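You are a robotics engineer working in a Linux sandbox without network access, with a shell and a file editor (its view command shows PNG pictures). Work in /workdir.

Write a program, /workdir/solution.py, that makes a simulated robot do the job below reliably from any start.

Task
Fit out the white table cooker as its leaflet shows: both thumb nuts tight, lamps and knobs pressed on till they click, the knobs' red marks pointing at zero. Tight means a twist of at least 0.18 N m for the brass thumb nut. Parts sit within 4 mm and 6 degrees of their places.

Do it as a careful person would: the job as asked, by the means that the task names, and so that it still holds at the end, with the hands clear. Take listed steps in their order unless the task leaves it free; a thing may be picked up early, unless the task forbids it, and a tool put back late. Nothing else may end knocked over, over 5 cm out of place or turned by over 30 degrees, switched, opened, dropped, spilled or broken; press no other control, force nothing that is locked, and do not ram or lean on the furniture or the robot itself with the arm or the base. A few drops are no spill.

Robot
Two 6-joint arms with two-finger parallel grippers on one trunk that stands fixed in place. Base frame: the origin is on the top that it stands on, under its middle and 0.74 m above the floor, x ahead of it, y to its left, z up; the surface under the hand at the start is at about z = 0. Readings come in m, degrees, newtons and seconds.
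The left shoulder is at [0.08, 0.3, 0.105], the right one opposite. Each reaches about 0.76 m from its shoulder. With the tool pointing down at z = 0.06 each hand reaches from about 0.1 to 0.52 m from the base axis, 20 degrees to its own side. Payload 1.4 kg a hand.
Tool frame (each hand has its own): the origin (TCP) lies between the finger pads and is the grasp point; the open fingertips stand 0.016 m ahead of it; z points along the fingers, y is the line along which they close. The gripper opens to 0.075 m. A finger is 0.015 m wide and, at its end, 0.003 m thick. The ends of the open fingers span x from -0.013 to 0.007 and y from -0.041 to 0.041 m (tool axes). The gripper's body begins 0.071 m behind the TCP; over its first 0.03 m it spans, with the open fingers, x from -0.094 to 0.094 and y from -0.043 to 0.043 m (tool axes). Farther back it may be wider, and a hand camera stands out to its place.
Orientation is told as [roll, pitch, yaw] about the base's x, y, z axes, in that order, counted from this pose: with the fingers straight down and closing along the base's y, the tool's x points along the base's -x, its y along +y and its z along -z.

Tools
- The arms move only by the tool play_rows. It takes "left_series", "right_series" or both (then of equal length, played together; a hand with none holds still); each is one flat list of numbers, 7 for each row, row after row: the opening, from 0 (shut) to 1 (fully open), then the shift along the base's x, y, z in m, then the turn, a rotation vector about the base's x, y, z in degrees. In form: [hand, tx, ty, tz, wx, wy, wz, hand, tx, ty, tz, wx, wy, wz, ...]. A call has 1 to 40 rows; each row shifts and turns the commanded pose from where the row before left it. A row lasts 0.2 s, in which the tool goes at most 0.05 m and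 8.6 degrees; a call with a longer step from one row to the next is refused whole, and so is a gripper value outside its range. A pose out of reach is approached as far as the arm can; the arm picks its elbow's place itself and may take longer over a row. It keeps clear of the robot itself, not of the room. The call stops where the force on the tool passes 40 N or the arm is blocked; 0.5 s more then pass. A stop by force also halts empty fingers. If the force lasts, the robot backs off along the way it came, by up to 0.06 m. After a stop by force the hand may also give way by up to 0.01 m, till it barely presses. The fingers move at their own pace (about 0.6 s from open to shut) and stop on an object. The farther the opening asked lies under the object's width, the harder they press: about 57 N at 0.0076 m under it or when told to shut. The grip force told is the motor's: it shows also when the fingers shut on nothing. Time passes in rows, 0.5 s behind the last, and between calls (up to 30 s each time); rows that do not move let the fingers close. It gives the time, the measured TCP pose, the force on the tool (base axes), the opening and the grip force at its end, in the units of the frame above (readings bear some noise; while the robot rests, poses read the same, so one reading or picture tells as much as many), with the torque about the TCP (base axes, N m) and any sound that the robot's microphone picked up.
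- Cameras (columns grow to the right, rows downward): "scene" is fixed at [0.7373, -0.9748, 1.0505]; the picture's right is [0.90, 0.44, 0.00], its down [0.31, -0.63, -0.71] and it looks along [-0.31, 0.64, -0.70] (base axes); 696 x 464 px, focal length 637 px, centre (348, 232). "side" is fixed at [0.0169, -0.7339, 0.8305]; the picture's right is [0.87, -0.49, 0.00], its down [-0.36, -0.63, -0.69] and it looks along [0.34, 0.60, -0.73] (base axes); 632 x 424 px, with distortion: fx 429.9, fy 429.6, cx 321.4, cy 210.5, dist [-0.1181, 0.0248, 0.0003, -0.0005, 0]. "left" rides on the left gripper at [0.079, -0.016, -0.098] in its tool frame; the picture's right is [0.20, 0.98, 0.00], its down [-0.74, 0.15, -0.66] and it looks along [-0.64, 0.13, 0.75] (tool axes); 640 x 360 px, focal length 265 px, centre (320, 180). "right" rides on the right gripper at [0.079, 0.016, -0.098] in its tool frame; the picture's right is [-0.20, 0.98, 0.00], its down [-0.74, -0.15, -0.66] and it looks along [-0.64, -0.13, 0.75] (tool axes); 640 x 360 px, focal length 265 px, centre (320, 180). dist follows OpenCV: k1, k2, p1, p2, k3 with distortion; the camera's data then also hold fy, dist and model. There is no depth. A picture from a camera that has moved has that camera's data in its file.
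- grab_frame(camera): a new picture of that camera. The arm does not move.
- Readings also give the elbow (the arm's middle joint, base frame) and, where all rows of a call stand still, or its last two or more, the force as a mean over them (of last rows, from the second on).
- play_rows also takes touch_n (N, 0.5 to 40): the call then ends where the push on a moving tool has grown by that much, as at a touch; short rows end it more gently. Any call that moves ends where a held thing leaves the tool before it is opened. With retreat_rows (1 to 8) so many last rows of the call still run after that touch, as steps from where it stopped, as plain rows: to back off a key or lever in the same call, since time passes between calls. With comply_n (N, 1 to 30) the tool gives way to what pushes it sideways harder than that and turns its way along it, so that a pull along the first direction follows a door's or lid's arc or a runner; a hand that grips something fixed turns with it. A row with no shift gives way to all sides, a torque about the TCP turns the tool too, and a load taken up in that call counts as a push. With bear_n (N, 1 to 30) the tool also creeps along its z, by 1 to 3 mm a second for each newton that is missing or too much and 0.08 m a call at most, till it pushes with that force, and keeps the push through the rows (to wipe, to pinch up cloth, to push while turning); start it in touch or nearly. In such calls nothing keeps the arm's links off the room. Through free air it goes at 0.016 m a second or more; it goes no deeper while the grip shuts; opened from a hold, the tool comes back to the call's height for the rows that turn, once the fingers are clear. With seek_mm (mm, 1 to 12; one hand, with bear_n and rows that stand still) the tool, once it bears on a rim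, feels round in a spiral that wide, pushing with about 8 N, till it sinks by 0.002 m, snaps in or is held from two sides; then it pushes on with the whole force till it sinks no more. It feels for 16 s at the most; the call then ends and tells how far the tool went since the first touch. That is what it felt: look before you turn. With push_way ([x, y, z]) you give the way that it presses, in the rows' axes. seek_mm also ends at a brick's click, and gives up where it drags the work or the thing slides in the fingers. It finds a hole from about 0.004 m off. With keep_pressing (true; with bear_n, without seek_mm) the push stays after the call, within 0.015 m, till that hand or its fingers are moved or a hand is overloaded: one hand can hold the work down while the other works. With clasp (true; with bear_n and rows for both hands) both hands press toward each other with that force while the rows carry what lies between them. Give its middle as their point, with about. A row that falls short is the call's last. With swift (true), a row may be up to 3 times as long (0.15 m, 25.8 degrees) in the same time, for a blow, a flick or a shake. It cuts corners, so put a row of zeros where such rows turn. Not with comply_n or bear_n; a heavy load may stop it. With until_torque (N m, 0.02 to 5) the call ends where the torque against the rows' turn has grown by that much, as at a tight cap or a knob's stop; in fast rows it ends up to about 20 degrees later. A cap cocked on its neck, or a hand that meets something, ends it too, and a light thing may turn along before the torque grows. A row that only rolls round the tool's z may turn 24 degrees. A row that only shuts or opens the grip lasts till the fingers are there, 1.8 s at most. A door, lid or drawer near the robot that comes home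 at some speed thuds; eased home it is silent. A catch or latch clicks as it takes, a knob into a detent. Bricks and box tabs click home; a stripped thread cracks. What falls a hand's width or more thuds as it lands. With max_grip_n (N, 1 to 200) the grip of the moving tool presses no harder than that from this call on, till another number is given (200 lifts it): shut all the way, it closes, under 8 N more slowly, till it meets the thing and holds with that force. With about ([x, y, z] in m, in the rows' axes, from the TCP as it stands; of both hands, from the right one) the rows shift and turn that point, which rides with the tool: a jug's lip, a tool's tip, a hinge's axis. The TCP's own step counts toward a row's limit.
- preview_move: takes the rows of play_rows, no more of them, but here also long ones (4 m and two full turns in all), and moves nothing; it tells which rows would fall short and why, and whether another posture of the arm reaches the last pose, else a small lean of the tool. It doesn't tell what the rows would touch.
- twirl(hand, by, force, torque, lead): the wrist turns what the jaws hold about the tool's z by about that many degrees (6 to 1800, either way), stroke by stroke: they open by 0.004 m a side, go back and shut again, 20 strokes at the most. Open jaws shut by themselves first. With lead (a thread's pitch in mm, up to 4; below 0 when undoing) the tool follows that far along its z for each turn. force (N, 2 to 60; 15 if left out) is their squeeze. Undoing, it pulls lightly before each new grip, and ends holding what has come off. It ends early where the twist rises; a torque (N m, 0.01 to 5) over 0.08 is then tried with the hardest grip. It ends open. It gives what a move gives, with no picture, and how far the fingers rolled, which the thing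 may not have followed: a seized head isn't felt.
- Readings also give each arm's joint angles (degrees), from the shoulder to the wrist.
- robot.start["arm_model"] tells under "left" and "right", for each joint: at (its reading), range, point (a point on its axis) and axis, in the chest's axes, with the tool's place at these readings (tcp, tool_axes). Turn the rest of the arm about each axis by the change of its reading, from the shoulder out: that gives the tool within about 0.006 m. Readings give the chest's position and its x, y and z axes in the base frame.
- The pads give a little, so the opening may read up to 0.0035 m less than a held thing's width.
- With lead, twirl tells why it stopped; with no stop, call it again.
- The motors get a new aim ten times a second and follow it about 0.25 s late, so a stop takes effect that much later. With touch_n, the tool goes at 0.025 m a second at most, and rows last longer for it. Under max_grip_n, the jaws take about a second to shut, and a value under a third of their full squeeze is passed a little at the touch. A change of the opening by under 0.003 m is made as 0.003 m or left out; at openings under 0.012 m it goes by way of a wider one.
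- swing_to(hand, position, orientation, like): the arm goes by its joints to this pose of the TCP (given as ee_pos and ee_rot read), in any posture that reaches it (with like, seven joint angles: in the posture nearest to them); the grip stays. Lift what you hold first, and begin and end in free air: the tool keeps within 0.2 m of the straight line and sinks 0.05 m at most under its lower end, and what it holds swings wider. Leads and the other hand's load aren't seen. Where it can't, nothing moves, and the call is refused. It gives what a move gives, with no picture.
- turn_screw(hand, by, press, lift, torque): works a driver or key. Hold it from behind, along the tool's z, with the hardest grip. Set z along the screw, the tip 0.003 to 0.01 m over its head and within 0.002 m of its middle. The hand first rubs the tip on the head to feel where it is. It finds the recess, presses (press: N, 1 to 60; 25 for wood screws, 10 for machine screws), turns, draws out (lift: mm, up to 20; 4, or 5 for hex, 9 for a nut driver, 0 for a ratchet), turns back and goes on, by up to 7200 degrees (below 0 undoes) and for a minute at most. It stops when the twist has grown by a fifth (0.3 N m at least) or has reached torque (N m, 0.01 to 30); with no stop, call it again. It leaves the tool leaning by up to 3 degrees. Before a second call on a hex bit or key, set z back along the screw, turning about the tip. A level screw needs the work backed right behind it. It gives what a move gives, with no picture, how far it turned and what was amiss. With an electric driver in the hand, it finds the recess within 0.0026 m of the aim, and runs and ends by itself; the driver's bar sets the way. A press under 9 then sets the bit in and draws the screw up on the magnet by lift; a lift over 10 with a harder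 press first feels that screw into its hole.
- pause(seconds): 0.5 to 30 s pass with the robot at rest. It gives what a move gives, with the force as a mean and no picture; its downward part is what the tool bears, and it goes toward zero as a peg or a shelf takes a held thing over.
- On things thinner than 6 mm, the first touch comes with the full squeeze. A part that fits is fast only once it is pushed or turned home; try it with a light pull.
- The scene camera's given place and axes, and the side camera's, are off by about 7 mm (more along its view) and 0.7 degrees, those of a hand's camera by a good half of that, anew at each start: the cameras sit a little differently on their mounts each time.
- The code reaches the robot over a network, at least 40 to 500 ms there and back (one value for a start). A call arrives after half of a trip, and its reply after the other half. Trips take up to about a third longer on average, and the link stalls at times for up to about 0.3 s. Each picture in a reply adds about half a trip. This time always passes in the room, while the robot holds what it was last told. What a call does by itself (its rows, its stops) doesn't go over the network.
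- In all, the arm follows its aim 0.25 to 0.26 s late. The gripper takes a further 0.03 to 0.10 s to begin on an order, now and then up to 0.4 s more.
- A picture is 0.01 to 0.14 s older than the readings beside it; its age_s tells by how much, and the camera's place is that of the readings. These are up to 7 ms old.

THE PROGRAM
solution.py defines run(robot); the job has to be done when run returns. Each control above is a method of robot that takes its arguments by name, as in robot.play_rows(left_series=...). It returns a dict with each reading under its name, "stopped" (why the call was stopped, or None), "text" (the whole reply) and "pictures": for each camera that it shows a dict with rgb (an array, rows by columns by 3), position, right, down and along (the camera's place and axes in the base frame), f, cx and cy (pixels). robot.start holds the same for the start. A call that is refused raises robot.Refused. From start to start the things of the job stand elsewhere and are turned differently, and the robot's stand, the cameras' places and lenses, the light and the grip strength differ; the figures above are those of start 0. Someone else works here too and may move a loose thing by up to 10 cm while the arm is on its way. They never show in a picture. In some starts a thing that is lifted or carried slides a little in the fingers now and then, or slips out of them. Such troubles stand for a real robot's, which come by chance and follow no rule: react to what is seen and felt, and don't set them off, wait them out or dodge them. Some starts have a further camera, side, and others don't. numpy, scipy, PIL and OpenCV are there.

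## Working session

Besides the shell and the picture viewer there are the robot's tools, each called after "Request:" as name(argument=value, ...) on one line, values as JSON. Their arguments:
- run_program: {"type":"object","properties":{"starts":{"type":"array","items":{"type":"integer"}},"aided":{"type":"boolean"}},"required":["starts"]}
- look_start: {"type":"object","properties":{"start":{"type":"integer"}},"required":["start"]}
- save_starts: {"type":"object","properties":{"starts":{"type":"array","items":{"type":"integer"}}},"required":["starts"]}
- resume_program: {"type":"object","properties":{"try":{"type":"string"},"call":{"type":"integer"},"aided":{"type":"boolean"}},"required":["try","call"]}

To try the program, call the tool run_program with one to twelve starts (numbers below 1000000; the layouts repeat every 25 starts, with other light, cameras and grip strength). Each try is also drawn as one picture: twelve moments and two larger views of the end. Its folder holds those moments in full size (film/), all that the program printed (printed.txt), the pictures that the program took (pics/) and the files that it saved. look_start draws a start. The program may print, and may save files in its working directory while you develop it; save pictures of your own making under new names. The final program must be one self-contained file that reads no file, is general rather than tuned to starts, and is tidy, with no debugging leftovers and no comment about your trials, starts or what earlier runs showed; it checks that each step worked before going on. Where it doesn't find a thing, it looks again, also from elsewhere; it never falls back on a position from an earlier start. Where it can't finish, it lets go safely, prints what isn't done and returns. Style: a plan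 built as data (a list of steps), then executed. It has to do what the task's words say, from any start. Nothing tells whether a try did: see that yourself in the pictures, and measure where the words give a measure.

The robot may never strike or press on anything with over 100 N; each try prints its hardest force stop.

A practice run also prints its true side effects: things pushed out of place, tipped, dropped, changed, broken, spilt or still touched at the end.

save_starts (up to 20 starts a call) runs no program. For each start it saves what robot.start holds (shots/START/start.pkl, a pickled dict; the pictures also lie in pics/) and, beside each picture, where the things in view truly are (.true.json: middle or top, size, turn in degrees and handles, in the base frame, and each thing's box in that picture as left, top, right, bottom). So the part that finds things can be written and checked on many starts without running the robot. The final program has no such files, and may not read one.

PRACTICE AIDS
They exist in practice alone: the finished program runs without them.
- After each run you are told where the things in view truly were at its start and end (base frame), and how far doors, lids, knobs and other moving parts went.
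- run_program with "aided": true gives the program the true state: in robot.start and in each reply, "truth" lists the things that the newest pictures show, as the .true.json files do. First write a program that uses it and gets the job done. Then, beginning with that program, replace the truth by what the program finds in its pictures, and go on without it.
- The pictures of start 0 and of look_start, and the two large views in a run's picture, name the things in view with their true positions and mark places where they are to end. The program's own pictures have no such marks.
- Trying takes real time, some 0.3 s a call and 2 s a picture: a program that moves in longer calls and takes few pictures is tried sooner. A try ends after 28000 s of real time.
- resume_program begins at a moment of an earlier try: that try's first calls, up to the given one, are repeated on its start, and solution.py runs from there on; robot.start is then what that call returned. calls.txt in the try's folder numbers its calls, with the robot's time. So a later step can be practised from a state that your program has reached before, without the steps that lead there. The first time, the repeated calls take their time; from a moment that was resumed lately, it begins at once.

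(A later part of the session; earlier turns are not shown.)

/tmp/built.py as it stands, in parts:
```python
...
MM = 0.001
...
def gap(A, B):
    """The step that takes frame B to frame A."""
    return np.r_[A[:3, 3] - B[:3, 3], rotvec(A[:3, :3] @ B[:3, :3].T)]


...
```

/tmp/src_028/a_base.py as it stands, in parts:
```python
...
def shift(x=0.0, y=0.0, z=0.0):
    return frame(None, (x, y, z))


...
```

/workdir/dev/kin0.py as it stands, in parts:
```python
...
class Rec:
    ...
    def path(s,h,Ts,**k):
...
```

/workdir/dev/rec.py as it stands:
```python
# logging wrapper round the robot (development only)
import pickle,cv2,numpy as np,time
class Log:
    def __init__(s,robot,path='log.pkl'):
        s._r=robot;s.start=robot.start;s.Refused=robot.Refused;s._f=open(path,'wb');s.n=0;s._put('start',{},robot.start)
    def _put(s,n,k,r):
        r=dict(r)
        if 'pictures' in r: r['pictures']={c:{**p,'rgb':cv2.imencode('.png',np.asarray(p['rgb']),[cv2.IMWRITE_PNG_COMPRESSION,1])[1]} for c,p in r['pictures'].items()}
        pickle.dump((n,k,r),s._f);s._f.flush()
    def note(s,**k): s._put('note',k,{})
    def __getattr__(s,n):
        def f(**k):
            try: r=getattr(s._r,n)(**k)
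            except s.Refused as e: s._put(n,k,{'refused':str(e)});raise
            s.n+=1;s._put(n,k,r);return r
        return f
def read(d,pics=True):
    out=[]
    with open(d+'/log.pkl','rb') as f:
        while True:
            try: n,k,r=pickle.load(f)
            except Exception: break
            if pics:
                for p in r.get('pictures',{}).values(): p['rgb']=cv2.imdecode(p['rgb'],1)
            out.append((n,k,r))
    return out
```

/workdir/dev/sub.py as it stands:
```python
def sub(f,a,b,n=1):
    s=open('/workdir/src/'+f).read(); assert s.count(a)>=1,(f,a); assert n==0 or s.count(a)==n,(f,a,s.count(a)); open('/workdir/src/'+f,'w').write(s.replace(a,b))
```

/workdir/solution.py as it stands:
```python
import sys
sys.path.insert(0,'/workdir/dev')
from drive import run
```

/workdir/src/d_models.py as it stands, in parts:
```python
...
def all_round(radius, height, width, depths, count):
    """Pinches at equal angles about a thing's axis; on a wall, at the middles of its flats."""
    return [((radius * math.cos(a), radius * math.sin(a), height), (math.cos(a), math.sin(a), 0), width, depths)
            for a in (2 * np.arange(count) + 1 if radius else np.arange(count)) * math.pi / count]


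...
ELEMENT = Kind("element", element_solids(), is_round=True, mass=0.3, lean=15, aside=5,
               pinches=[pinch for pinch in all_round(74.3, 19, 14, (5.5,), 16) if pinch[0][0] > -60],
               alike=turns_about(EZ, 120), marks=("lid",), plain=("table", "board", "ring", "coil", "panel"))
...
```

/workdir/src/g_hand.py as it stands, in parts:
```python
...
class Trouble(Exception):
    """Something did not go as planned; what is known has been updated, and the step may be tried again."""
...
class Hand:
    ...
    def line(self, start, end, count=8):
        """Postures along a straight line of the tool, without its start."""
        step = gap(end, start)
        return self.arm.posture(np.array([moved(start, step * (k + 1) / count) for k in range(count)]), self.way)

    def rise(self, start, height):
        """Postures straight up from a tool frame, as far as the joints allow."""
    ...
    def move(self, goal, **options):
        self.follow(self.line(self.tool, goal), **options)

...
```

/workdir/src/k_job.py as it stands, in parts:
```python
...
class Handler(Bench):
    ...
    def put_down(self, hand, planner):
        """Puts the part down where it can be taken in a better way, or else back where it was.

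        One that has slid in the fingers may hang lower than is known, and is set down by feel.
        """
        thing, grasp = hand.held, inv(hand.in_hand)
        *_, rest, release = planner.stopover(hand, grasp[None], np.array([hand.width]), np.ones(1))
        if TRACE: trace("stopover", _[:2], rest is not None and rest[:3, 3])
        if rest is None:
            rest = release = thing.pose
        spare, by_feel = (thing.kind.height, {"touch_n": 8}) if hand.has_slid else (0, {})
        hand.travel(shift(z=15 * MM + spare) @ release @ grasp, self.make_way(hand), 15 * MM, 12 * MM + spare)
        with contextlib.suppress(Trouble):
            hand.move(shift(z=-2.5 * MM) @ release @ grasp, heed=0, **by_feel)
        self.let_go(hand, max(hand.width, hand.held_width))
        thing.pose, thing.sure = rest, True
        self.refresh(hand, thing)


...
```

```bash
cd /workdir && cat dev/drive.py
```

```text
# development driver: runs the job with tracing and checkpoints. cfg in dev/cfg.json:
# {"resume": "runs/x/ck_N.pkl", "steps": {start: [plan indices]}, "until": n, "cap": sim seconds}
from lib import *
import lib,traceback
from rec import Log
class Cap(BaseException): pass
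def run(robot):
    cfg=json.load(open('/workdir/dev/cfg.json'));lib.TRACE=True;robot=Log(robot);DEV.robot=robot;DEV.out=open('trace.txt','w');t0=time.time()
    now=lambda: max(h.reply['t'] for h in job.hands)
    def checkpoint(job,step,n):
        i=PLAN.index(step)
        if n==1: pickle.dump((job,robot.n),open('ck_%02d.pkl'%i,'wb'))
        trace('=====',i,describe(step),'try',n,'t %.0f real %.0f'%(now(),time.time()-t0))
        if now()>cfg.get('cap',1e9) or os.path.exists('/workdir/dev/STOP'): raise Cap
    Job.checkpoint=checkpoint
    if os.getcwd().split('start')[-1] in cfg.get('drop',{}):
        todo=list(cfg['drop'][os.getcwd().split('start')[-1]]);orig=Hand.travel
        def travel(h,goal,terrain,*a,**k):
            hit=[x for x in todo if h.held and h.held.kind.name==x[0]]
            if not hit: return orig(h,goal,terrain,*a,**k)
            todo.remove(hit[0]);orig(h,moved(h.tool,gap(goal,h.tool)*hit[0][1]),terrain,*a,**k)
            h.set_opening(h.width+8*MM);h.lift(.03);h.opening=0.;trace('TEST DROP',h.tool[:3,3]);raise Trouble('test drop')
        Hand.travel=travel
    start=os.getcwd().split('start')[-1]
    plan=[PLAN[i] for i in cfg.get('steps',{}).get(start,range(cfg.get('until',len(PLAN))))]
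    try:
        if cfg.get('resume'):
            job,robot.n=pickle.load(open('/workdir/'+cfg['resume'],'rb'))
            for h in job.hands: h.robot=robot
        else:
            job=Job(robot);job.survey()
            pickle.dump(([(th.kind.name,th.pose) for th in job.things if th.kind not in PARTS+[REST]],job.views,[]),open('survey.pkl','wb'));del job.views
        try: job.execute(plan)
        except Cap: print('CAPPED')
        pickle.dump((job,robot.n),open('ck_end.pkl','wb'))
        if cfg.get('extra'): exec(open('/workdir/'+cfg['extra']).read(),{**lib.__dict__,'job':job,'robot':robot})
        job.leave()
        print('open',[PLAN.index(s) for s in job.open_steps(plan)])
    except Exception: traceback.print_exc(file=sys.stdout)
    trace('===== end')
    print('calls',robot.n,'sim %.0f real %.0f cpu %.0f'%(now(),time.time()-t0,time.process_time()))
```

```bash
cd /workdir && export OMP_NUM_THREADS=1 && cat dev/rec.py; cat dev/txt.py; head -5 runs/030_start131/calls.txt; cat runs/030_start131/printed.txt | tail -20
```

```text
# logging wrapper round the robot (development only)
import pickle,cv2,numpy as np,time
class Log:
    def __init__(s,robot,path='log.pkl'):
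        s._r=robot;s.start=robot.start;s.Refused=robot.Refused;s._f=open(path,'wb');s.n=0;s._put('start',{},robot.start)
    def _put(s,n,k,r):
        r=dict(r)
        if 'pictures' in r: r['pictures']={c:{**p,'rgb':cv2.imencode('.png',np.asarray(p['rgb']),[cv2.IMWRITE_PNG_COMPRESSION,1])[1]} for c,p in r['pictures'].items()}
        pickle.dump((n,k,r),s._f);s._f.flush()
    def note(s,**k): s._put('note',k,{})
    def __getattr__(s,n):
        def f(**k):
            try: r=getattr(s._r,n)(**k)
            except s.Refused as e: s._put(n,k,{'refused':str(e)});raise
            s.n+=1;s._put(n,k,r);return r
        return f
def read(d,pics=True):
    out=[]
    with open(d+'/log.pkl','rb') as f:
        while True:
            try: n,k,r=pickle.load(f)
            except Exception: break
            if pics:
                for p in r.get('pictures',{}).values(): p['rgb']=cv2.imdecode(p['rgb'],1)
            out.append((n,k,r))
    return out
import sys,re,glob; sys.path.insert(0,'/workdir/dev')
from rec import read
for d in sorted(glob.glob('/workdir/runs/'+sys.argv[1])):
    L=read(d,False);o=[]
    for i,(n,k,r) in enumerate(L):
        for line in r.get('text','').split('\n'):
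            if re.match(sys.argv[2] if len(sys.argv)>2 else 'heard',line): o.append('%d:%s'%(i,line[7:60]))
    print(d[-11:],' | '.join(o[:14]))
1 0.9 s swing_to
2 2.7 s play_rows
3 3.6 s swing_to
4 5.4 s play_rows
5 9.1 s play_rows
fit left regulator: the fingers do not get down round the energy regulator
open []
calls 486 sim 895 real 1456 cpu 99
```

```bash
cd /workdir && export OMP_NUM_THREADS=1 && cat > dev/r24.py <<'EOF'
import sys,re,glob; sys.path.insert(0,'/workdir/dev')
from rec import read
import numpy as np
for d in sorted(sum((glob.glob(g) for g in sys.argv[1:]),[])):
    try: L=read(d,False)
    except Exception as e: continue
    for i,(n,k,r) in enumerate(L):
        s=r.get('stopped')
        if s and 'torque' not in s:
            h='left' if 'left_series' in k or k.get('hand')=='left' else 'right'
            print(d[-14:],i,n,h,s[:110],np.round(r[h+'_ee_pos'],3),r[h+'_contact_force'],{a:b for a,b in k.items() if 'series' not in a})
EOF
python3 dev/r24.py 'runs/030_*' 'runs/029_*' 'runs/028_*' 'runs/027_*'
```

```text
s/027_start143 7 play_rows left stopped in row 3 (left hand): the held thing left the tool; the commanded pose is now the measured one [0.449 0.404 0.064] [0.9, -0.6, 0.1] {}
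s/027_start143 12 play_rows left stopped in row 3 (left hand): the force on the tool changed by as much as was asked; the commanded pose now li [0.426 0.274 0.064] [0.6, -0.3, -0.3] {'touch_n': 8}
s/028_start131 407 play_rows right stopped in row 5 (right hand): the held thing left the tool; the commanded pose is now the measured one [ 0.368 -0.26   0.1  ] [-1.0, -1.3, -1.2] {}
s/028_start131 426 play_rows right stopped in row 3 (right hand): the held thing left the tool; the commanded pose is now the measured one [ 0.337 -0.328  0.073] [-0.8, -0.7, -0.7] {}
s/028_start131 448 play_rows right stopped in row 7 (right hand): the held thing left the tool; the commanded pose is now the measured one [ 0.386 -0.16   0.107] [-2.3, -1.1, -0.2] {}
s/028_start134 378 play_rows right stopped in row 6 (right hand): the held thing left the tool; the commanded pose is now the measured one [ 0.375 -0.2    0.099] [-2.1, -0.3, -0.9] {}
s/028_start138 567 play_rows left stopped in row 17 (left hand): the held thing left the tool; the commanded pose is now the measured one [0.448 0.148 0.059] [-1.5, -0.1, -1.0] {'until_torque': 0.12}
s/028_start142 246 play_rows left stopped in row 6 (left hand): the held thing left the tool; the commanded pose is now the measured one [0.415 0.174 0.072] [-0.3, 0.4, -0.8] {}
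s/028_start142 537 play_rows right stopped in row 3 (right hand): the force on the tool passed its limit at 40 N (the readings are from after the [0.163 0.146 0.031] [-0.1, 0.7, 0.4] {}
s/028_start142 583 play_rows right stopped in row 4 (right hand): the force on the tool passed its limit at 40 N (the readings are from after the [0.161 0.139 0.031] [0.1, -0.2, -0.2] {}
s/028_start142 597 play_rows right stopped in row 30 (right hand): the force on the tool passed its limit at 40 N (the readings are from after th [0.304 0.036 0.168] [-0.5, 1.5, 1.8] {}
s/030_start131 144 play_rows right stopped in row 3 (right hand): the force on the tool passed its limit at 40 N (the readings are from after the [ 0.141 -0.425  0.037] [0.4, -0.2, 1.6] {}
```

```bash
cd /workdir && export OMP_NUM_THREADS=1 && sed -n 72,100p runs/030_start131/trace.txt | cut -c1-170; python3 - <<'EOF'
import sys; sys.path.insert(0,'/workdir/dev')
from rec import read
import numpy as np
L=read('runs/030_start131',False)
for i in range(141,149):
    n,k,r=L[i]
    print(i,n,np.round(r.get('right_ee_pos',0),4),r.get('right_ee_rot'),r.get('right_contact_force'),r.get('right_joint angles'),r.get('stopped'))
    if i==144: print(np.round(np.reshape(k['right_series'],(-1,7)),4)); print(r['text'][:700])
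EOF
```

```text
 130 track support spring sup 0.86/0.87 n 43 mean 3.5 merit 1.22 moved [0.6 0.0 -0.0 | 0.1 0.1 0.3] #21
 130 CHECK spring 3 [0.6 0.0 -0.0 | 0.1 0.1 0.3]
 130 ===== 3 fit spring 4 try 1 t 267 real 447
 136 inspect support spring (np.float64(0.52), '[4.1 -19.2 0.0 | -1.8 -0.4 172.3]', array([ 1.   ,  0.024, -0.   ])) ['#22', '#23', '#24']
 136 plan support spring ['-0.30 right', '-9.00 left', '0.56 right'] tilt 23
 138 track support spring sup 0.50/0.56 n 59 mean 4.5 merit 1.01 moved [0.5 -1.9 -0.0 | 0.0 0.0 -0.1] #25
 139 grip off [0.3 0.1 -0.4 | 0.1 0.2 -0.3]
 140 width 13.4 of 15.0 force 26 [0.9 -2.1 -0.8 | 0.6 0.2 -0.6]
 142 track support spring sup 0.03/0.61 n 14 mean 3.4 merit 0.89 moved [0.7 -2.6 2.6 | -2.5 1.3 3.0] #26
 142 in hand 1 [-3.4 0.3 -1.4 | 0.4 -2.3 -3.4]
 142 goal quality -9.0
 142 stopover [np.float64(0.836971815428579), np.float64(3.0)] [ 0.154 -0.401  0.008]
 147 track support spring sup 0.99/0.99 n 21 mean 4.6 merit 1.44 moved [-3.1 0.2 0.0 | 0.0 -0.0 -0.0] #27
 147 plan support spring ['1.75 right', '-8.75 left'] tilt 0
 151 track support spring sup 0.75/0.76 n 59 mean 4.6 merit 1.22 moved [-0.1 -0.5 -0.0 | 0.0 0.0 -0.8] #28
 152 grip off [-0.8 -1.1 0.3 | 0.5 0.1 -0.1]
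 153 width 13.4 of 15.0 force 27 [-1.1 -1.6 1.4 | 0.6 0.0 0.2]
 155 track support spring sup 0.89/0.93 n 13 mean 4.5 merit 1.37 moved [-2.2 -0.2 0.0 | -0.5 4.0 0.7] #29
 155 in hand 1 [-2.1 -0.5 -0.0 | 0.8 -4.0 -0.7]
 155 goal quality 1.35
 157 pan sup 0.88 n 563 [-0.0 -0.1 0.1 | 0.1 -0.0 -0.0]
 157 track support spring sup 0.32/0.78 n 13 mean 3.3 merit 1.11 moved [1.0 1.3 0.3 | 1.0 -0.9 0.1] #30
 157 in hand 1 [-1.6 -0.2 -0.4 | 0.3 -1.3 -0.1]
 159 dab 0 hover [1.5 1.2 7.1] aim [0. 0.] landed [ 0.2 -0.3 -6.3] [-0.6  0.4 -0.2] [-0.3, -0.5, 0.4]
 161 pan sup 0.85 n 535 [0.5 -0.2 -0.5 | 0.2 0.1 -0.1]
 161 track support spring sup 0.41/0.83 n 6 mean 1.1 merit 0.94 moved [-0.3 -0.7 -0.2 | -0.4 0.1 0.3] #31
 161 in hand 1 [0.7 -0.1 0.2 | 0.1 0.4 -0.3]
 161 seen [-1.3 -1.7 -1.5 | -1.3 0.7 0.4] high -1.3 early 0 IN
 164 pan sup 0.88 n 567 [-0.2 -0.3 -0.5 | 0.1 0.1 -0.2]
141 play_rows [ 0.387  -0.4685  0.0476] [3.0, -22.0, -83.9] [0.2, 0.2, -1.0] [-25.1, 15.0, 0.0, 105.0, 45.5, 107.0, 56.0] None
142 grab_frame 0 None None None None
143 play_rows [ 0.1415 -0.4261  0.0438] [-2.2, 48.0, -164.7] [-0.2, 0.3, 1.1] [-110.5, 7.3, 0.0, 143.2, 64.3, 54.6, 41.8] None
144 play_rows [ 0.1412 -0.4254  0.0372] [-2.6, 48.3, -165.1] [0.4, -0.2, 1.6] [-110.6, 9.0, 0.0, 143.8, 62.5, 54.5, 41.7] stopped in row 3 (right hand): the force on the tool passed its limit at 40 N (the readings are from after the stop); the commanded pose is now the measured one
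[[ 0.000e+00 -3.000e-04 -5.000e-04 -1.600e-03  1.007e-01  6.542e-01
   3.494e-01]
 [ 0.000e+00  3.000e-04  1.000e-03 -1.220e-02 -2.620e-02 -7.251e-01
  -4.777e-01]
 [ 0.000e+00 -1.000e-04  0.000e+00 -3.600e-03 -2.820e-02 -5.150e-02
  -7.820e-02]]
t: 299.1
left_ee_pos: [0.3168, 0.3943, 0.1498]
left_ee_rot: [-0.2, -2.0, 20.5]
left_contact_force: [-0.4, -1.0, -1.8]
left_moment: [0.01, 0.02, -0.01]
left_grip_width: 0.0
left_grip_force: 39.5
left_joint angles: [-20.3, 8.3, 0.0, 89.7, 80.0, 89.8, 0.1]
left_elbow: [0.1151, 0.3201, 0.366]
right_ee_pos: [0.1412, -0.4254, 0.0372]
right_ee_rot: [-2.6, 48.3, -165.1]
right_contact_force: [0.4, -0.2, 1.6]
right_moment: [-0.08, 0.17, 0.01]
right_grip_width: 0.0134
right_grip_force: 26.3
right_joint angles: [-110.6, 9.0, 0.0, 143.8, 62.5, 54.5, 41.7]
right_elbow: [0.038, -0.3571, 0.3661]
right joints allow a turn about the tool's z of: [0.0, -60.0]
chest position: [-0.0002, 0.0001, 0.1051]
chest axe
145 play_rows [ 0.1421 -0.4274  0.0382] [-1.9, 48.6, -165.0] [0.7, 0.1, 0.8] [-110.6, 9.0, 0.0, 143.7, 62.4, 53.9, 41.7] None
146 play_rows [ 0.1435 -0.4284  0.0679] [-1.6, 48.6, -165.0] [-0.3, 0.3, 0.0] [-110.2, 3.0, 0.0, 141.0, 70.5, 53.4, 42.3] None
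147 grab_frame 0 None None None None
148 play_rows [ 0.1435 -0.429   0.0824] [-1.3, 48.4, -164.8] [0.4, 0.0, 0.3] [-110.1, 0.4, 0.0, 139.3, 74.5, 53.4, 42.4] None
```

```bash
cd /workdir && export OMP_NUM_THREADS=1 && cat dev/sub.py && python3 - <<'EOF'
import sys; sys.path.insert(0,'/workdir/dev')
from sub import sub
sub('d_models.py','all_round(74.3, 19, 14, (5.5,), 16)','all_round(74.3, 19, 14, (4,), 16)')
sub('k_job.py','hand.move(shift(z=-2.5 * MM) @ release @ grasp, heed=0, **by_feel)','hand.move(shift(z=-2.5 * MM) @ release @ grasp, pace=0.15, heed=0, **by_feel)')
sub('g_hand.py','''        """Postures along a straight line of the tool, without its start."""
        step = gap(end, start)
''','''        """Postures along a straight line of the tool, without its start."""
        if not np.isfinite([start, end]).all():
            raise Trouble("a pose is out of reach")
        step = gap(end, start)
''')
EOF
echo '{"cap":4200}' > dev/cfg.json; python3 dev/build.py /workdir/solution.py && python3 -c "
import importlib.util,time
t=time.time()
s=importlib.util.spec_from_file_location('s','/workdir/solution.py');m=importlib.util.module_from_spec(s);s.loader.exec_module(m);print(len(m.PLAN),time.time()-t)"; rm -rf __pycache__
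```

```text
def sub(f,a,b,n=1):
    s=open('/workdir/src/'+f).read(); assert s.count(a)>=1,(f,a); assert n==0 or s.count(a)==n,(f,a,s.count(a)); open('/workdir/src/'+f,'w').write(s.replace(a,b))
unused local bare_table _view
unused function run
unused function review
unused function press
unused function run_down
unused function tighten
unused name _
/workdir/solution.py 2512 lines
32 1.8674547672271729
```

Request:
run_program(starts=[150,151,152,153,154,155,156,157,158,159])

```text
start 150: the program ran to its end; ended at 1425 s after 686 calls; force stops 0; side effects: none; picture: runs/031_start150/film.png
truly, at the start (base frame, m): table cooker pan middle [0.335, -0.005, 0.027], turned 88.0 degrees; support spring middle [0.277, -0.455, 0.01], turned 159.0 degrees; support spring middle [0.41, -0.377, 0.018], turned 119.0 degrees; support spring middle [0.465, -0.37, 0.018], turned -118.0 degrees; cooker element middle [0.229, -0.345, 0.023], turned 180.0 degrees; energy regulator middle [0.463, 0.388, 0.032], turned 111.0 degrees; support spring middle [0.368, -0.355, 0.018], turned -138.0 degrees; support spring middle [0.349, -0.421, 0.018], turned 59.0 degrees; support spring middle [0.449, -0.426, 0.018], turned 131.0 degrees; cooker element middle [0.24, 0.39, 0.023], turned -92.0 degrees; energy regulator middle [0.449, 0.328, 0.032], turned 90.0 degrees; porcelain terminal block middle [0.436, 0.266, 0.018], turned 138.0 degrees; suppressor capacitor middle [0.303, 0.255, 0.019], turned -132.0 degrees; control panel middle [0.131, -0.01, 0.026], turned 90.0 degrees; brass thumb nut middle [0.359, 0.244, 0.015], turned -90.0 degrees; control knob middle [0.381, 0.354, 0.017], turned 90.0 degrees
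truly, at the end (base frame, m): table cooker pan middle [0.335, -0.005, 0.027], turned 88.0 degrees; support spring middle [0.29, -0.146, 0.018], turned -40.0 degrees; support spring middle [0.295, 0.049, 0.018], turned 173.0 degrees; support spring middle [0.376, 0.091, 0.018], turned -88.0 degrees; cooker element middle [0.305, -0.104, 0.043], turned 178.0 degrees; energy regulator middle [0.443, 0.09, 0.032], turned 88.0 degrees; support spring middle [0.299, 0.138, 0.018], turned -142.0 degrees; support spring middle [0.292, -0.057, 0.018], turned 88.0 degrees; support spring middle [0.369, -0.105, 0.018], turned -175.0 degrees; cooker element middle [0.312, 0.093, 0.043], turned 177.0 degrees; energy regulator middle [0.438, -0.107, 0.032], turned 88.0 degrees; porcelain terminal block middle [0.223, -0.001, 0.018], turned 88.0 degrees; suppressor capacitor middle [0.4, -0.007, 0.019], turned 90.0 degrees; control panel middle [0.44, -0.009, 0.037], turned 88.0 degrees; brass thumb nut middle [0.435, -0.175, 0.046], turned 151.0 degrees; control knob middle [0.438, -0.107, 0.052], turned 90.0 degrees

start 151: the program ran to its end; ended at 1902 s after 862 calls; force stops 0; side effects: none; picture: runs/031_start151/film.png
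truly, at the start (base frame, m): table cooker pan middle [0.346, 0.056, 0.027], turned 90.0 degrees; support spring middle [0.398, -0.417, 0.007], turned 174.0 degrees; support spring middle [0.355, -0.347, 0.018], turned -158.0 degrees; support spring middle [0.431, -0.298, 0.018], turned 26.0 degrees; cooker element middle [0.229, -0.295, 0.023], turned 180.0 degrees; energy regulator middle [0.462, 0.465, 0.032], turned -52.0 degrees; support spring middle [0.493, -0.343, 0.007], turned 88.0 degrees; support spring middle [0.357, -0.202, 0.018], turned -101.0 degrees; support spring middle [0.358, -0.29, 0.018], turned 177.0 degrees; cooker element middle [0.229, 0.38, 0.023], turned 180.0 degrees; energy regulator middle [0.454, 0.401, 0.032], turned -170.0 degrees; porcelain terminal block middle [0.456, 0.304, 0.018], turned 90.0 degrees; suppressor capacitor middle [0.275, 0.513, 0.008], turned -2.0 degrees; control panel middle [0.14, 0.016, 0.026], turned 86.0 degrees; brass thumb nut middle [0.406, 0.304, 0.015], turned 150.0 degrees; control knob middle [0.381, 0.404, 0.017], turned 90.0 degrees
truly, at the end (base frame, m): table cooker pan middle [0.346, 0.056, 0.027], turned 90.0 degrees; support spring middle [0.384, -0.041, 0.018], turned -82.0 degrees; support spring middle [0.306, 0.002, 0.018], turned 157.0 degrees; support spring middle [0.383, 0.155, 0.018], turned -176.0 degrees; cooker element middle [0.32, -0.041, 0.043], turned -180.0 degrees; energy regulator middle [0.452, 0.154, 0.032], turned 88.0 degrees; support spring middle [0.305, -0.087, 0.018], turned 23.0 degrees; support spring middle [0.306, 0.199, 0.018], turned -17.0 degrees; support spring middle [0.307, 0.109, 0.018], turned 3.0 degrees; cooker element middle [0.32, 0.153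, 0.043], turned 178.0 degrees; energy regulator middle [0.453, -0.042, 0.032], turned 90.0 degrees; porcelain terminal block middle [0.234, 0.056, 0.018], turned -90.0 degrees; suppressor capacitor middle [0.412, 0.055, 0.019], turned -89.0 degrees; control panel middle [0.452, 0.056, 0.037], turned 90.0 degrees; brass thumb nut middle [0.452, -0.11, 0.046], turned 109.0 degrees; control knob middle [0.453, -0.042, 0.052], turned 90.0 degrees
fit left regulator: the fingers do not get down round the energy regulator
fit right element: there is no free way for the arm
fit right thumb nut: the thumb nut was not where it had been
run down right thumb nut: the right arm was stopped: stopped in row 28 (right hand): the held thing left the tool; the commanded pose is now the measured one
fit orange lamp: the fingers do not get down round the orange lamp

start 152: the program ran to its end; ended at 1878 s after 864 calls; force stops 0; side effects: none; picture: runs/031_start152/film.png
truly, at the start (base frame, m): table cooker pan middle [0.326, -0.01, 0.027], turned 90.0 degrees; support spring middle [0.46, -0.434, 0.018], turned 17.0 degrees; support spring middle [0.486, -0.239, 0.01], turned 45.0 degrees; support spring middle [0.404, -0.236, 0.01], turned 44.0 degrees; cooker element middle [0.229, -0.345, 0.023], turned 180.0 degrees; energy regulator middle [0.469, 0.433, 0.032], turned -150.0 degrees; support spring middle [0.467, -0.336, 0.018], turned -89.0 degrees; support spring middle [0.348, -0.377, 0.018], turned 158.0 degrees; support spring middle [0.485, -0.392, 0.01], turned -46.0 degrees; cooker element middle [0.229, 0.33, 0.023], turned 180.0 degrees; energy regulator middle [0.449, 0.328, 0.032], turned 90.0 degrees; porcelain terminal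 block middle [0.486, 0.24, 0.016], turned 166.0 degrees; suppressor capacitor middle [0.407, 0.248, 0.019], turned 90.0 degrees; control panel middle [0.131, -0.01, 0.026], turned 90.0 degrees; brass thumb nut middle [0.359, 0.244, 0.015], turned -90.0 degrees; control knob middle [0.392, 0.348, 0.017], turned 130.0 degrees
truly, at the end (base frame, m): table cooker pan middle [0.326, -0.01, 0.027], turned 90.0 degrees; support spring middle [0.363, -0.108, 0.018], turned 103.0 degrees; support spring middle [0.285, 0.042, 0.018], turned -22.0 degrees; cooker element middle [0.299, -0.108, 0.043], turned -179.0 degrees; energy regulator middle [0.432, 0.087, 0.032], turned 90.0 degrees; support spring middle [0.364, 0.088, 0.018], turned -82.0 degrees; support spring middle [0.286, -0.064, 0.018], turned 147.0 degrees; support spring middle [0.287, -0.154, 0.018], turned -109.0 degrees; cooker element middle [0.3, 0.086, 0.043], turned 177.0 degrees; energy regulator middle [0.431, -0.108, 0.032], turned 90.0 degrees; porcelain terminal block middle [0.213, -0.01, 0.018], turned 90.0 degrees; suppressor capacitor middle [0.391, -0.01, 0.019], turned -90.0 degrees; control panel middle [0.431, -0.01, 0.037], turned 90.0 degrees; brass thumb nut middle [0.432, -0.176, 0.046], turned 110.0 degrees; control knob middle [0.431, -0.108, 0.052], turned 91.0 degrees; orange pilot lamp middle [0.431, -0.038, 0.036], turned -125.0 degrees
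fit spring 4: the support spring was not where it had been
run down right thumb nut: the right arm was stopped: stopped in row 14 (right hand): the held thing left the tool; the commanded pose is now the measured one

start 153: the program ran to its end; ended at 1629 s after 790 calls; force stops 0; side effects: none; picture: runs/031_start153/film.png
truly, at the start (base frame, m): table cooker pan middle [0.333, 0.004, 0.027], turned 90.0 degrees; support spring middle [0.311, -0.455, 0.01], turned -78.0 degrees; support spring middle [0.212, -0.455, 0.01], turned -12.0 degrees; support spring middle [0.425, -0.33, 0.018], turned -44.0 degrees; cooker element middle [0.229, -0.345, 0.023], turned 180.0 degrees; energy regulator middle [0.449, 0.402, 0.032], turned 90.0 degrees; support spring middle [0.408, -0.442, 0.018], turned -12.0 degrees; support spring middle [0.361, -0.306, 0.018], turned 96.0 degrees; support spring middle [0.353, -0.463, 0.007], turned 2.0 degrees; cooker element middle [0.229, 0.33, 0.023], turned 180.0 degrees; energy regulator middle [0.449, 0.328, 0.032], turned 90.0 degrees; porcelain terminal block middle [0.456, 0.254, 0.018], turned 90.0 degrees; suppressor capacitor middle [0.407, 0.248, 0.019], turned 90.0 degrees; control panel middle [0.134, -0.002, 0.026], turned 90.0 degrees; brass thumb nut middle [0.359, 0.244, 0.015], turned -90.0 degrees; control knob middle [0.381, 0.354, 0.017], turned 90.0 degrees
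truly, at the end (base frame, m): table cooker pan middle [0.333, 0.004, 0.027], turned 90.0 degrees; support spring middle [0.293, -0.048, 0.018], turned -47.0 degrees; support spring middle [0.293, -0.14, 0.018], turned -177.0 degrees; support spring middle [0.292, 0.057, 0.018], turned -85.0 degrees; cooker element middle [0.309, -0.093, 0.043], turned -179.0 degrees; energy regulator middle [0.438, 0.103, 0.032], turned 88.0 degrees; support spring middle [0.37, 0.101, 0.018], turned -131.0 degrees; support spring middle [0.292, 0.146, 0.018], turned -74.0 degrees; support spring middle [0.371, -0.094, 0.018], turned 73.0 degrees; cooker element middle [0.305, 0.103, 0.043], turned 179.0 degrees; energy regulator middle [0.44, -0.094, 0.032], turned 90.0 degrees; porcelain terminal block middle [0.221, 0.004, 0.018], turned -90.0 degrees; suppressor capacitor middle [0.398, 0.005, 0.019], turned 90.0 degrees; control panel middle [0.439, 0.004, 0.037], turned 90.0 degrees; brass thumb nut middle [0.44, -0.161, 0.046], turned 169.0 degrees; control knob middle [0.44, -0.094, 0.052], turned 91.0 degrees
fit spring 6: the support spring lay otherwise than it had seemed

start 154: the program ran to its end; ended at 1522 s after 716 calls; force stops 0; side effects: none; picture: runs/031_start154/film.png
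truly, at the start (base frame, m): table cooker pan middle [0.326, 0.04, 0.027], turned 90.0 degrees; support spring middle [0.43, -0.267, 0.018], turned -127.0 degrees; support spring middle [0.356, -0.257, 0.018], turned -101.0 degrees; support spring middle [0.461, -0.187, 0.01], turned 91.0 degrees; cooker element middle [0.229, -0.295, 0.023], turned 180.0 degrees; energy regulator middle [0.489, 0.493, 0.03], turned 170.0 degrees; support spring middle [0.431, -0.411, 0.007], turned -2.0 degrees; support spring middle [0.43, -0.362, 0.018], turned 88.0 degrees; cooker element middle [0.231, 0.396, 0.023], turned 179.0 degrees; energy regulator middle [0.442, 0.408, 0.032], turned 84.0 degrees; porcelain terminal block middle [0.448, 0.298, 0.018], turned -124.0 degrees; suppressor capacitor middle [0.408, 0.311, 0.019], turned 89.0 degrees; control panel middle [0.128, 0.019, 0.026], turned 87.0 degrees; brass thumb nut middle [0.36, 0.308, 0.015], turned -91.0 degrees; control knob middle [0.383, 0.417, 0.017], turned 89.0 degrees; orange pilot lamp middle [0.474, -0.262, 0.022], turned 109.0 degrees
truly, at the end (base frame, m): table cooker pan middle [0.326, 0.04, 0.027], turned 90.0 degrees; support spring middle [0.285, -0.013, 0.018], turned 11.0 degrees; support spring middle [0.364, 0.139, 0.018], turned -142.0 degrees; cooker element middle [0.3, 0.139, 0.043], turned 180.0 degrees; energy regulator middle [0.431, 0.139, 0.032], turned 90.0 degrees; cooker element middle [0.3, -0.06, 0.043], turned 178.0 degrees; energy regulator middle [0.431, -0.058, 0.032], turned 90.0 degrees; porcelain terminal block middle [0.213, 0.041, 0.018], turned 90.0 degrees; suppressor capacitor middle [0.391, 0.041, 0.019], turned -90.0 degrees; control panel middle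 [0.432, 0.041, 0.037], turned 90.0 degrees; brass thumb nut middle [0.432, -0.126, 0.046], turned 166.0 degrees; control knob middle [0.431, -0.058, 0.052], turned 89.0 degrees; orange pilot lamp middle [0.432, 0.013, 0.036], turned -87.0 degrees; brass thumb nut middle [0.432, 0.206, 0.046], turned 79.0 degrees; control knob middle [0.431, 0.139, 0.052], turned 92.0 degrees; red pilot lamp middle [0.432, 0.069, 0.036], turned -43.0 degrees
fit right element: the fingers do not get down round the element
run down left thumb nut: the left arm was stopped: stopped in row 21 (left hand): the held thing left the tool; the commanded pose is now the measured one

start 155: the program ran to its end; ended at 1712 s after 803 calls; force stops 0; side effects: none; picture: runs/031_start155/film.png
truly, at the start (base frame, m): table cooker pan middle [0.326, -0.01, 0.027], turned 90.0 degrees; support spring middle [0.378, -0.338, 0.018], turned 31.0 degrees; support spring middle [0.369, -0.454, 0.01], turned -36.0 degrees; support spring middle [0.447, -0.323, 0.018], turned -90.0 degrees; cooker element middle [0.229, -0.345, 0.023], turned 180.0 degrees; energy regulator middle [0.483, 0.373, 0.03], turned 150.0 degrees; support spring middle [0.454, -0.455, 0.01], turned -154.0 degrees; support spring middle [0.371, -0.394, 0.018], turned 140.0 degrees; support spring middle [0.468, -0.382, 0.018], turned 40.0 degrees; cooker element middle [0.229, 0.33, 0.023], turned 180.0 degrees; energy regulator middle [0.472, 0.316, 0.032], turned -171.0 degrees; porcelain terminal block middle [0.456, 0.254, 0.018], turned 90.0 degrees; suppressor capacitor middle [0.407, 0.248, 0.019], turned 90.0 degrees; control panel middle [0.131, -0.01, 0.026], turned 90.0 degrees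; brass thumb nut middle [0.359, 0.244, 0.015], turned -90.0 degrees; control knob middle [0.37, 0.348, 0.017], turned -159.0 degrees
truly, at the end (base frame, m): table cooker pan middle [0.326, -0.01, 0.027], turned 90.0 degrees; support spring middle [0.286, 0.042, 0.018], turned -60.0 degrees; support spring middle [0.286, -0.153, 0.018], turned 117.0 degrees; support spring middle [0.287, 0.132, 0.018], turned -176.0 degrees; cooker element middle [0.3, -0.11, 0.043], turned -180.0 degrees; energy regulator middle [0.431, 0.088, 0.032], turned 90.0 degrees; support spring middle [0.363, -0.109, 0.018], turned -147.0 degrees; support spring middle [0.286, -0.064, 0.018], turned 99.0 degrees; support spring middle [0.363, 0.087, 0.018], turned 128.0 degrees; cooker element middle [0.299, 0.088, 0.043], turned 179.0 degrees; energy regulator middle [0.431, -0.108, 0.032], turned 90.0 degrees; porcelain terminal block middle [0.213, -0.01, 0.018], turned -90.0 degrees; suppressor capacitor middle [0.392, -0.011, 0.019], turned 90.0 degrees; control panel middle [0.431, -0.011, 0.037], turned 90.0 degrees; brass thumb nut middle [0.432, -0.176, 0.046], turned -14.0 degrees; control knob middle [0.431, -0.108, 0.052], turned 90.0 degrees
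fit spring 1: the support spring was not where it had been
fit right thumb nut: the left arm was stopped: stopped in row 1 (left hand): the held thing left the tool; the commanded pose is now the measured one
the thumb nut has slipped out of the left hand
run down right thumb nut: the right arm was stopped: stopped in row 17 (right hand): the held thing left the tool; the commanded pose is now the measured one
fit orange lamp: the fingers do not get down round the orange lamp

start 156: the program ran to its end; ended at 1662 s after 813 calls; force stops 0; side effects: none; picture: runs/031_start156/film.png
truly, at the start (base frame, m): table cooker pan middle [0.326, -0.007, 0.027], turned 90.0 degrees; support spring middle [0.499, -0.394, 0.007], turned 91.0 degrees; support spring middle [0.438, -0.467, 0.007], turned -172.0 degrees; support spring middle [0.356, -0.375, 0.018], turned -102.0 degrees; cooker element middle [0.229, -0.345, 0.023], turned 180.0 degrees; energy regulator middle [0.486, 0.447, 0.028], turned 66.0 degrees; support spring middle [0.471, -0.468, 0.007], turned 174.0 degrees; support spring middle [0.437, -0.382, 0.018], turned -140.0 degrees; support spring middle [0.39, -0.467, 0.007], turned -174.0 degrees; cooker element middle [0.229, 0.33, 0.023], turned 180.0 degrees; energy regulator middle [0.439, 0.358, 0.032], turned 161.0 degrees; porcelain terminal block middle [0.456, 0.254, 0.018], turned 90.0 degrees; suppressor capacitor middle [0.407, 0.248, 0.019], turned 90.0 degrees; control panel middle [0.131, -0.01, 0.026], turned 90.0 degrees; brass thumb nut middle [0.359, 0.244, 0.015], turned -90.0 degrees; control knob middle [0.381, 0.354, 0.017], turned 90.0 degrees
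truly, at the end (base frame, m): table cooker pan middle [0.326, -0.007, 0.027], turned 90.0 degrees; support spring middle [0.363, 0.091, 0.018], turned 49.0 degrees; support spring middle [0.286, -0.15, 0.018], turned -52.0 degrees; cooker element middle [0.3, -0.107, 0.043], turned -179.0 degrees; energy regulator middle [0.433, 0.091, 0.032], turned 90.0 degrees; support spring middle [0.365, -0.105, 0.018], turned 173.0 degrees; support spring middle [0.286, -0.06, 0.018], turned -62.0 degrees; cooker element middle [0.3, 0.09, 0.043], turned 179.0 degrees; energy regulator middle [0.434, -0.106, 0.032], turned 90.0 degrees; porcelain terminal block middle [0.214, -0.008, 0.018], turned -90.0 degrees; suppressor capacitor middle [0.392, -0.006, 0.019], turned 90.0 degrees; control panel middle [0.432, -0.008, 0.037], turned 90.0 degrees; brass thumb nut middle [0.433, -0.173, 0.046], turned -89.0 degrees; control knob middle [0.434, -0.106, 0.052], turned 90.0 degrees; orange pilot lamp middle [0.432, -0.036, 0.036], turned 46.0 degrees; brass thumb nut middle [0.432, 0.159, 0.046], turned 83.0 degrees
fit spring 3: the support spring lay otherwise than it had seemed
fit spring 4: the support spring lay otherwise than it had seemed
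fit spring 5: the support spring lay otherwise than it had seemed

start 157: the program ran to its end; ended at 1911 s after 912 calls; force stops 0; side effects: none; picture: runs/031_start157/film.png
truly, at the start (base frame, m): table cooker pan middle [0.326, -0.01, 0.027], turned 90.0 degrees; support spring middle [0.376, -0.454, 0.01], turned -150.0 degrees; support spring middle [0.475, -0.351, 0.018], turned 81.0 degrees; support spring middle [0.424, -0.228, 0.007], turned -177.0 degrees; cooker element middle [0.229, -0.345, 0.023], turned 180.0 degrees; energy regulator middle [0.47, 0.4, 0.032], turned -78.0 degrees; support spring middle [0.467, -0.225, 0.007], turned -2.0 degrees; support spring middle [0.21, -0.467, 0.007], turned -176.0 degrees; support spring middle [0.395, -0.224, 0.007], turned 175.0 degrees; cooker element middle [0.229, 0.33, 0.023], turned 180.0 degrees; energy regulator middle [0.493, 0.318, 0.028], turned -82.0 degrees; porcelain terminal block middle [0.456, 0.254, 0.018], turned 90.0 degrees; suppressor capacitor middle [0.42, 0.345, 0.019], turned 94.0 degrees; control panel middle [0.131, -0.01, 0.026], turned 90.0 degrees; brass thumb nut middle [0.359, 0.244, 0.015], turned -90.0 degrees; control knob middle [0.381, 0.354, 0.017], turned 90.0 degrees
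truly, at the end (base frame, m): table cooker pan middle [0.326, -0.01, 0.027], turned 90.0 degrees; support spring middle [0.285, 0.043, 0.018], turned -126.0 degrees; support spring middle [0.285, 0.134, 0.018], turned 112.0 degrees; support spring middle [0.285, -0.063, 0.018], turned 23.0 degrees; cooker element middle [0.3, -0.109, 0.043], turned -180.0 degrees; energy regulator middle [0.433, -0.108, 0.032], turned 90.0 degrees; support spring middle [0.285, -0.154, 0.018], turned -67.0 degrees; support spring middle [0.363, -0.108, 0.018], turned 50.0 degrees; cooker element middle [0.3, 0.088, 0.043], turned 179.0 degrees; energy regulator middle [0.431, 0.089, 0.032], turned 90.0 degrees; porcelain terminal block middle [0.214, -0.009, 0.018], turned -91.0 degrees; suppressor capacitor middle [0.392, -0.011, 0.019], turned -91.0 degrees; control panel middle [0.432, -0.011, 0.037], turned 90.0 degrees; brass thumb nut middle [0.432, 0.156, 0.046], turned 90.0 degrees; control knob middle [0.433, -0.108, 0.052], turned 92.0 degrees; orange pilot lamp middle [0.432, -0.039, 0.036], turned 65.0 degrees
fit right thumb nut: the thumb nut lay otherwise than it had seemed
fit left thumb nut: the part does not go into its place
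run down left thumb nut: the left arm was stopped: stopped in row 23 (left hand): the held thing left the tool; the commanded pose is now the measured one
run down left thumb nut: the left arm was stopped: stopped in row 18 (left hand): the held thing left the tool; the commanded pose is now the measured one

start 158: the program ran to its end; ended at 1809 s after 945 calls; force stops 0; side effects: none; picture: runs/031_start158/film.png
truly, at the start (base frame, m): table cooker pan middle [0.337, -0.011, 0.027], turned 90.0 degrees; support spring middle [0.413, -0.419, 0.018], turned -40.0 degrees; support spring middle [0.475, -0.371, 0.018], turned 129.0 degrees; support spring middle [0.349, -0.247, 0.018], turned 43.0 degrees; cooker element middle [0.229, -0.345, 0.023], turned 180.0 degrees; energy regulator middle [0.491, 0.432, 0.029], turned -153.0 degrees; support spring middle [0.449, -0.464, 0.007], turned -8.0 degrees; support spring middle [0.254, -0.224, 0.007], turned -178.0 degrees; support spring middle [0.336, -0.455, 0.01], turned -47.0 degrees; cooker element middle [0.229, 0.33, 0.023], turned -180.0 degrees; energy regulator middle [0.419, 0.278, 0.032], turned 43.0 degrees; porcelain terminal block middle [0.5, 0.237, 0.011], turned 82.0 degrees; suppressor capacitor middle [0.463, 0.381, 0.019], turned -17.0 degrees; control panel middle [0.133, -0.027, 0.026], turned 95.0 degrees; brass thumb nut middle [0.359, 0.244, 0.015], turned -90.0 degrees; control knob middle [0.388, 0.365, 0.017], turned 125.0 degrees
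truly, at the end (base frame, m): table cooker pan middle [0.337, -0.011, 0.027], turned 90.0 degrees; support spring middle [0.374, 0.088, 0.018], turned -25.0 degrees; support spring middle [0.296, 0.041, 0.018], turned -83.0 degrees; cooker element middle [0.31, -0.108, 0.043], turned -179.0 degrees; energy regulator middle [0.442, 0.087, 0.032], turned 90.0 degrees; support spring middle [0.374, -0.109, 0.018], turned -53.0 degrees; support spring middle [0.296, -0.154, 0.018], turned 38.0 degrees; support spring middle [0.296, -0.063, 0.018], turned -38.0 degrees; cooker element middle [0.31, 0.087, 0.043], turned 178.0 degrees; energy regulator middle [0.442, -0.108, 0.032], turned 92.0 degrees; porcelain terminal block middle [0.224, -0.01, 0.018], turned 90.0 degrees; suppressor capacitor middle [0.402, -0.01, 0.019], turned -90.0 degrees; control panel middle [0.443, -0.012, 0.037], turned 90.0 degrees; brass thumb nut middle [0.443, -0.177, 0.046], turned -121.0 degrees; control knob middle [0.442, -0.108, 0.052], turned 90.0 degrees; orange pilot lamp middle [0.442, -0.04, 0.036], turned 126.0 degrees
fit spring 6: the support spring lay otherwise than it had seemed
run down left thumb nut: the left arm was stopped: stopped in row 23 (left hand): the held thing left the tool; the commanded pose is now the measured one
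fit right knob: the part does not go into its place

start 159: the program ran to its end; ended at 1605 s after 777 calls; force stops 0; side effects: none; picture: runs/031_start159/film.png
truly, at the start (base frame, m): table cooker pan middle [0.326, -0.01, 0.027], turned 90.0 degrees; support spring middle [0.356, -0.272, 0.018], turned -25.0 degrees; support spring middle [0.463, -0.427, 0.018], turned -46.0 degrees; support spring middle [0.355, -0.432, 0.018], turned 138.0 degrees; cooker element middle [0.229, -0.345, 0.023], turned 180.0 degrees; energy regulator middle [0.449, 0.402, 0.032], turned 90.0 degrees; support spring middle [0.413, -0.434, 0.018], turned -128.0 degrees; support spring middle [0.36, -0.365, 0.018], turned 137.0 degrees; support spring middle [0.246, -0.225, 0.007], turned 0.0 degrees; cooker element middle [0.239, 0.41, 0.023], turned 83.0 degrees; energy regulator middle [0.491, 0.318, 0.029], turned -41.0 degrees; porcelain terminal block middle [0.456, 0.237, 0.018], turned -148.0 degrees; suppressor capacitor middle [0.407, 0.248, 0.019], turned 90.0 degrees; control panel middle [0.131, -0.01, 0.026], turned 90.0 degrees; brass thumb nut middle [0.284, 0.248, 0.015], turned -147.0 degrees; control knob middle [0.381, 0.354, 0.017], turned 90.0 degrees
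truly, at the end (base frame, m): table cooker pan middle [0.326, -0.01, 0.027], turned 90.0 degrees; support spring middle [0.285, 0.133, 0.018], turned -8.0 degrees; support spring middle [0.364, 0.087, 0.018], turned -87.0 degrees; cooker element middle [0.299, -0.108, 0.043], turned -180.0 degrees; energy regulator middle [0.433, -0.108, 0.032], turned 90.0 degrees; support spring middle [0.285, -0.063, 0.018], turned 159.0 degrees; support spring middle [0.285, 0.043, 0.018], turned 114.0 degrees; cooker element middle [0.3, 0.087, 0.043], turned 180.0 degrees; porcelain terminal block middle [0.214, -0.009, 0.018], turned 89.0 degrees; suppressor capacitor middle [0.392, -0.009, 0.019], turned 91.0 degrees; control panel middle [0.432, -0.01, 0.037], turned 90.0 degrees; brass thumb nut middle [0.432, -0.176, 0.046], turned 76.0 degrees; control knob middle [0.433, -0.108, 0.052], turned 90.0 degrees; orange pilot lamp middle [0.432, -0.038, 0.036], turned 156.0 degrees; brass thumb nut middle [0.432, 0.156, 0.046], turned -37.0 degrees; control knob middle [0.433, 0.088, 0.052], turned 91.0 degrees
fit spring 6: the support spring lay otherwise than it had seemed
fit spring 6: the support spring lay otherwise than it had seemed
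fit spring 6: the support spring lay otherwise than it had seemed
fit spring 6: the support spring lay otherwise than it had seemed
fit spring 6: the support spring lay otherwise than it had seemed
run down right thumb nut: the right arm was stopped: stopped in row 19 (right hand): the held thing left the tool; the commanded pose is now the measured one
```

```bash
cd /workdir && cp solution.py /workdir/dev/solution_031.py && ls runs/031_start150 runs/031_start150/film && ls runs/031_start150/pics | tail -8 && tail -5 runs/031_start150/calls.txt && grep -c . runs/031_start15*/printed.txt
```

```text
runs/031_start150:
calls.txt
film
film.png
pics
printed.txt
solution.py

runs/031_start150/film:
00_0s.png
01_45s.png
02_90s.png
03_163s.png
04_226s.png
05_313s.png
06_488s.png
07_676s.png
08_892s.png
09_1059s.png
10_1237s.png
11_1425s.png
735_right.json
735_right.png
738_left.json
738_left.png
740_left.json
740_left.png
742_left.json
742_left.png
682 1412.8 s play_rows
683 1412.9 s grab_frame
684 1415.8 s play_rows
685 1415.9 s grab_frame
686 1424.6 s play_rows
runs/031_start150/printed.txt:0
runs/031_start151/printed.txt:5
runs/031_start152/printed.txt:2
runs/031_start153/printed.txt:1
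runs/031_start154/printed.txt:2
runs/031_start155/printed.txt:5
runs/031_start156/printed.txt:3
runs/031_start157/printed.txt:4
runs/031_start158/printed.txt:3
runs/031_start159/printed.txt:6
```

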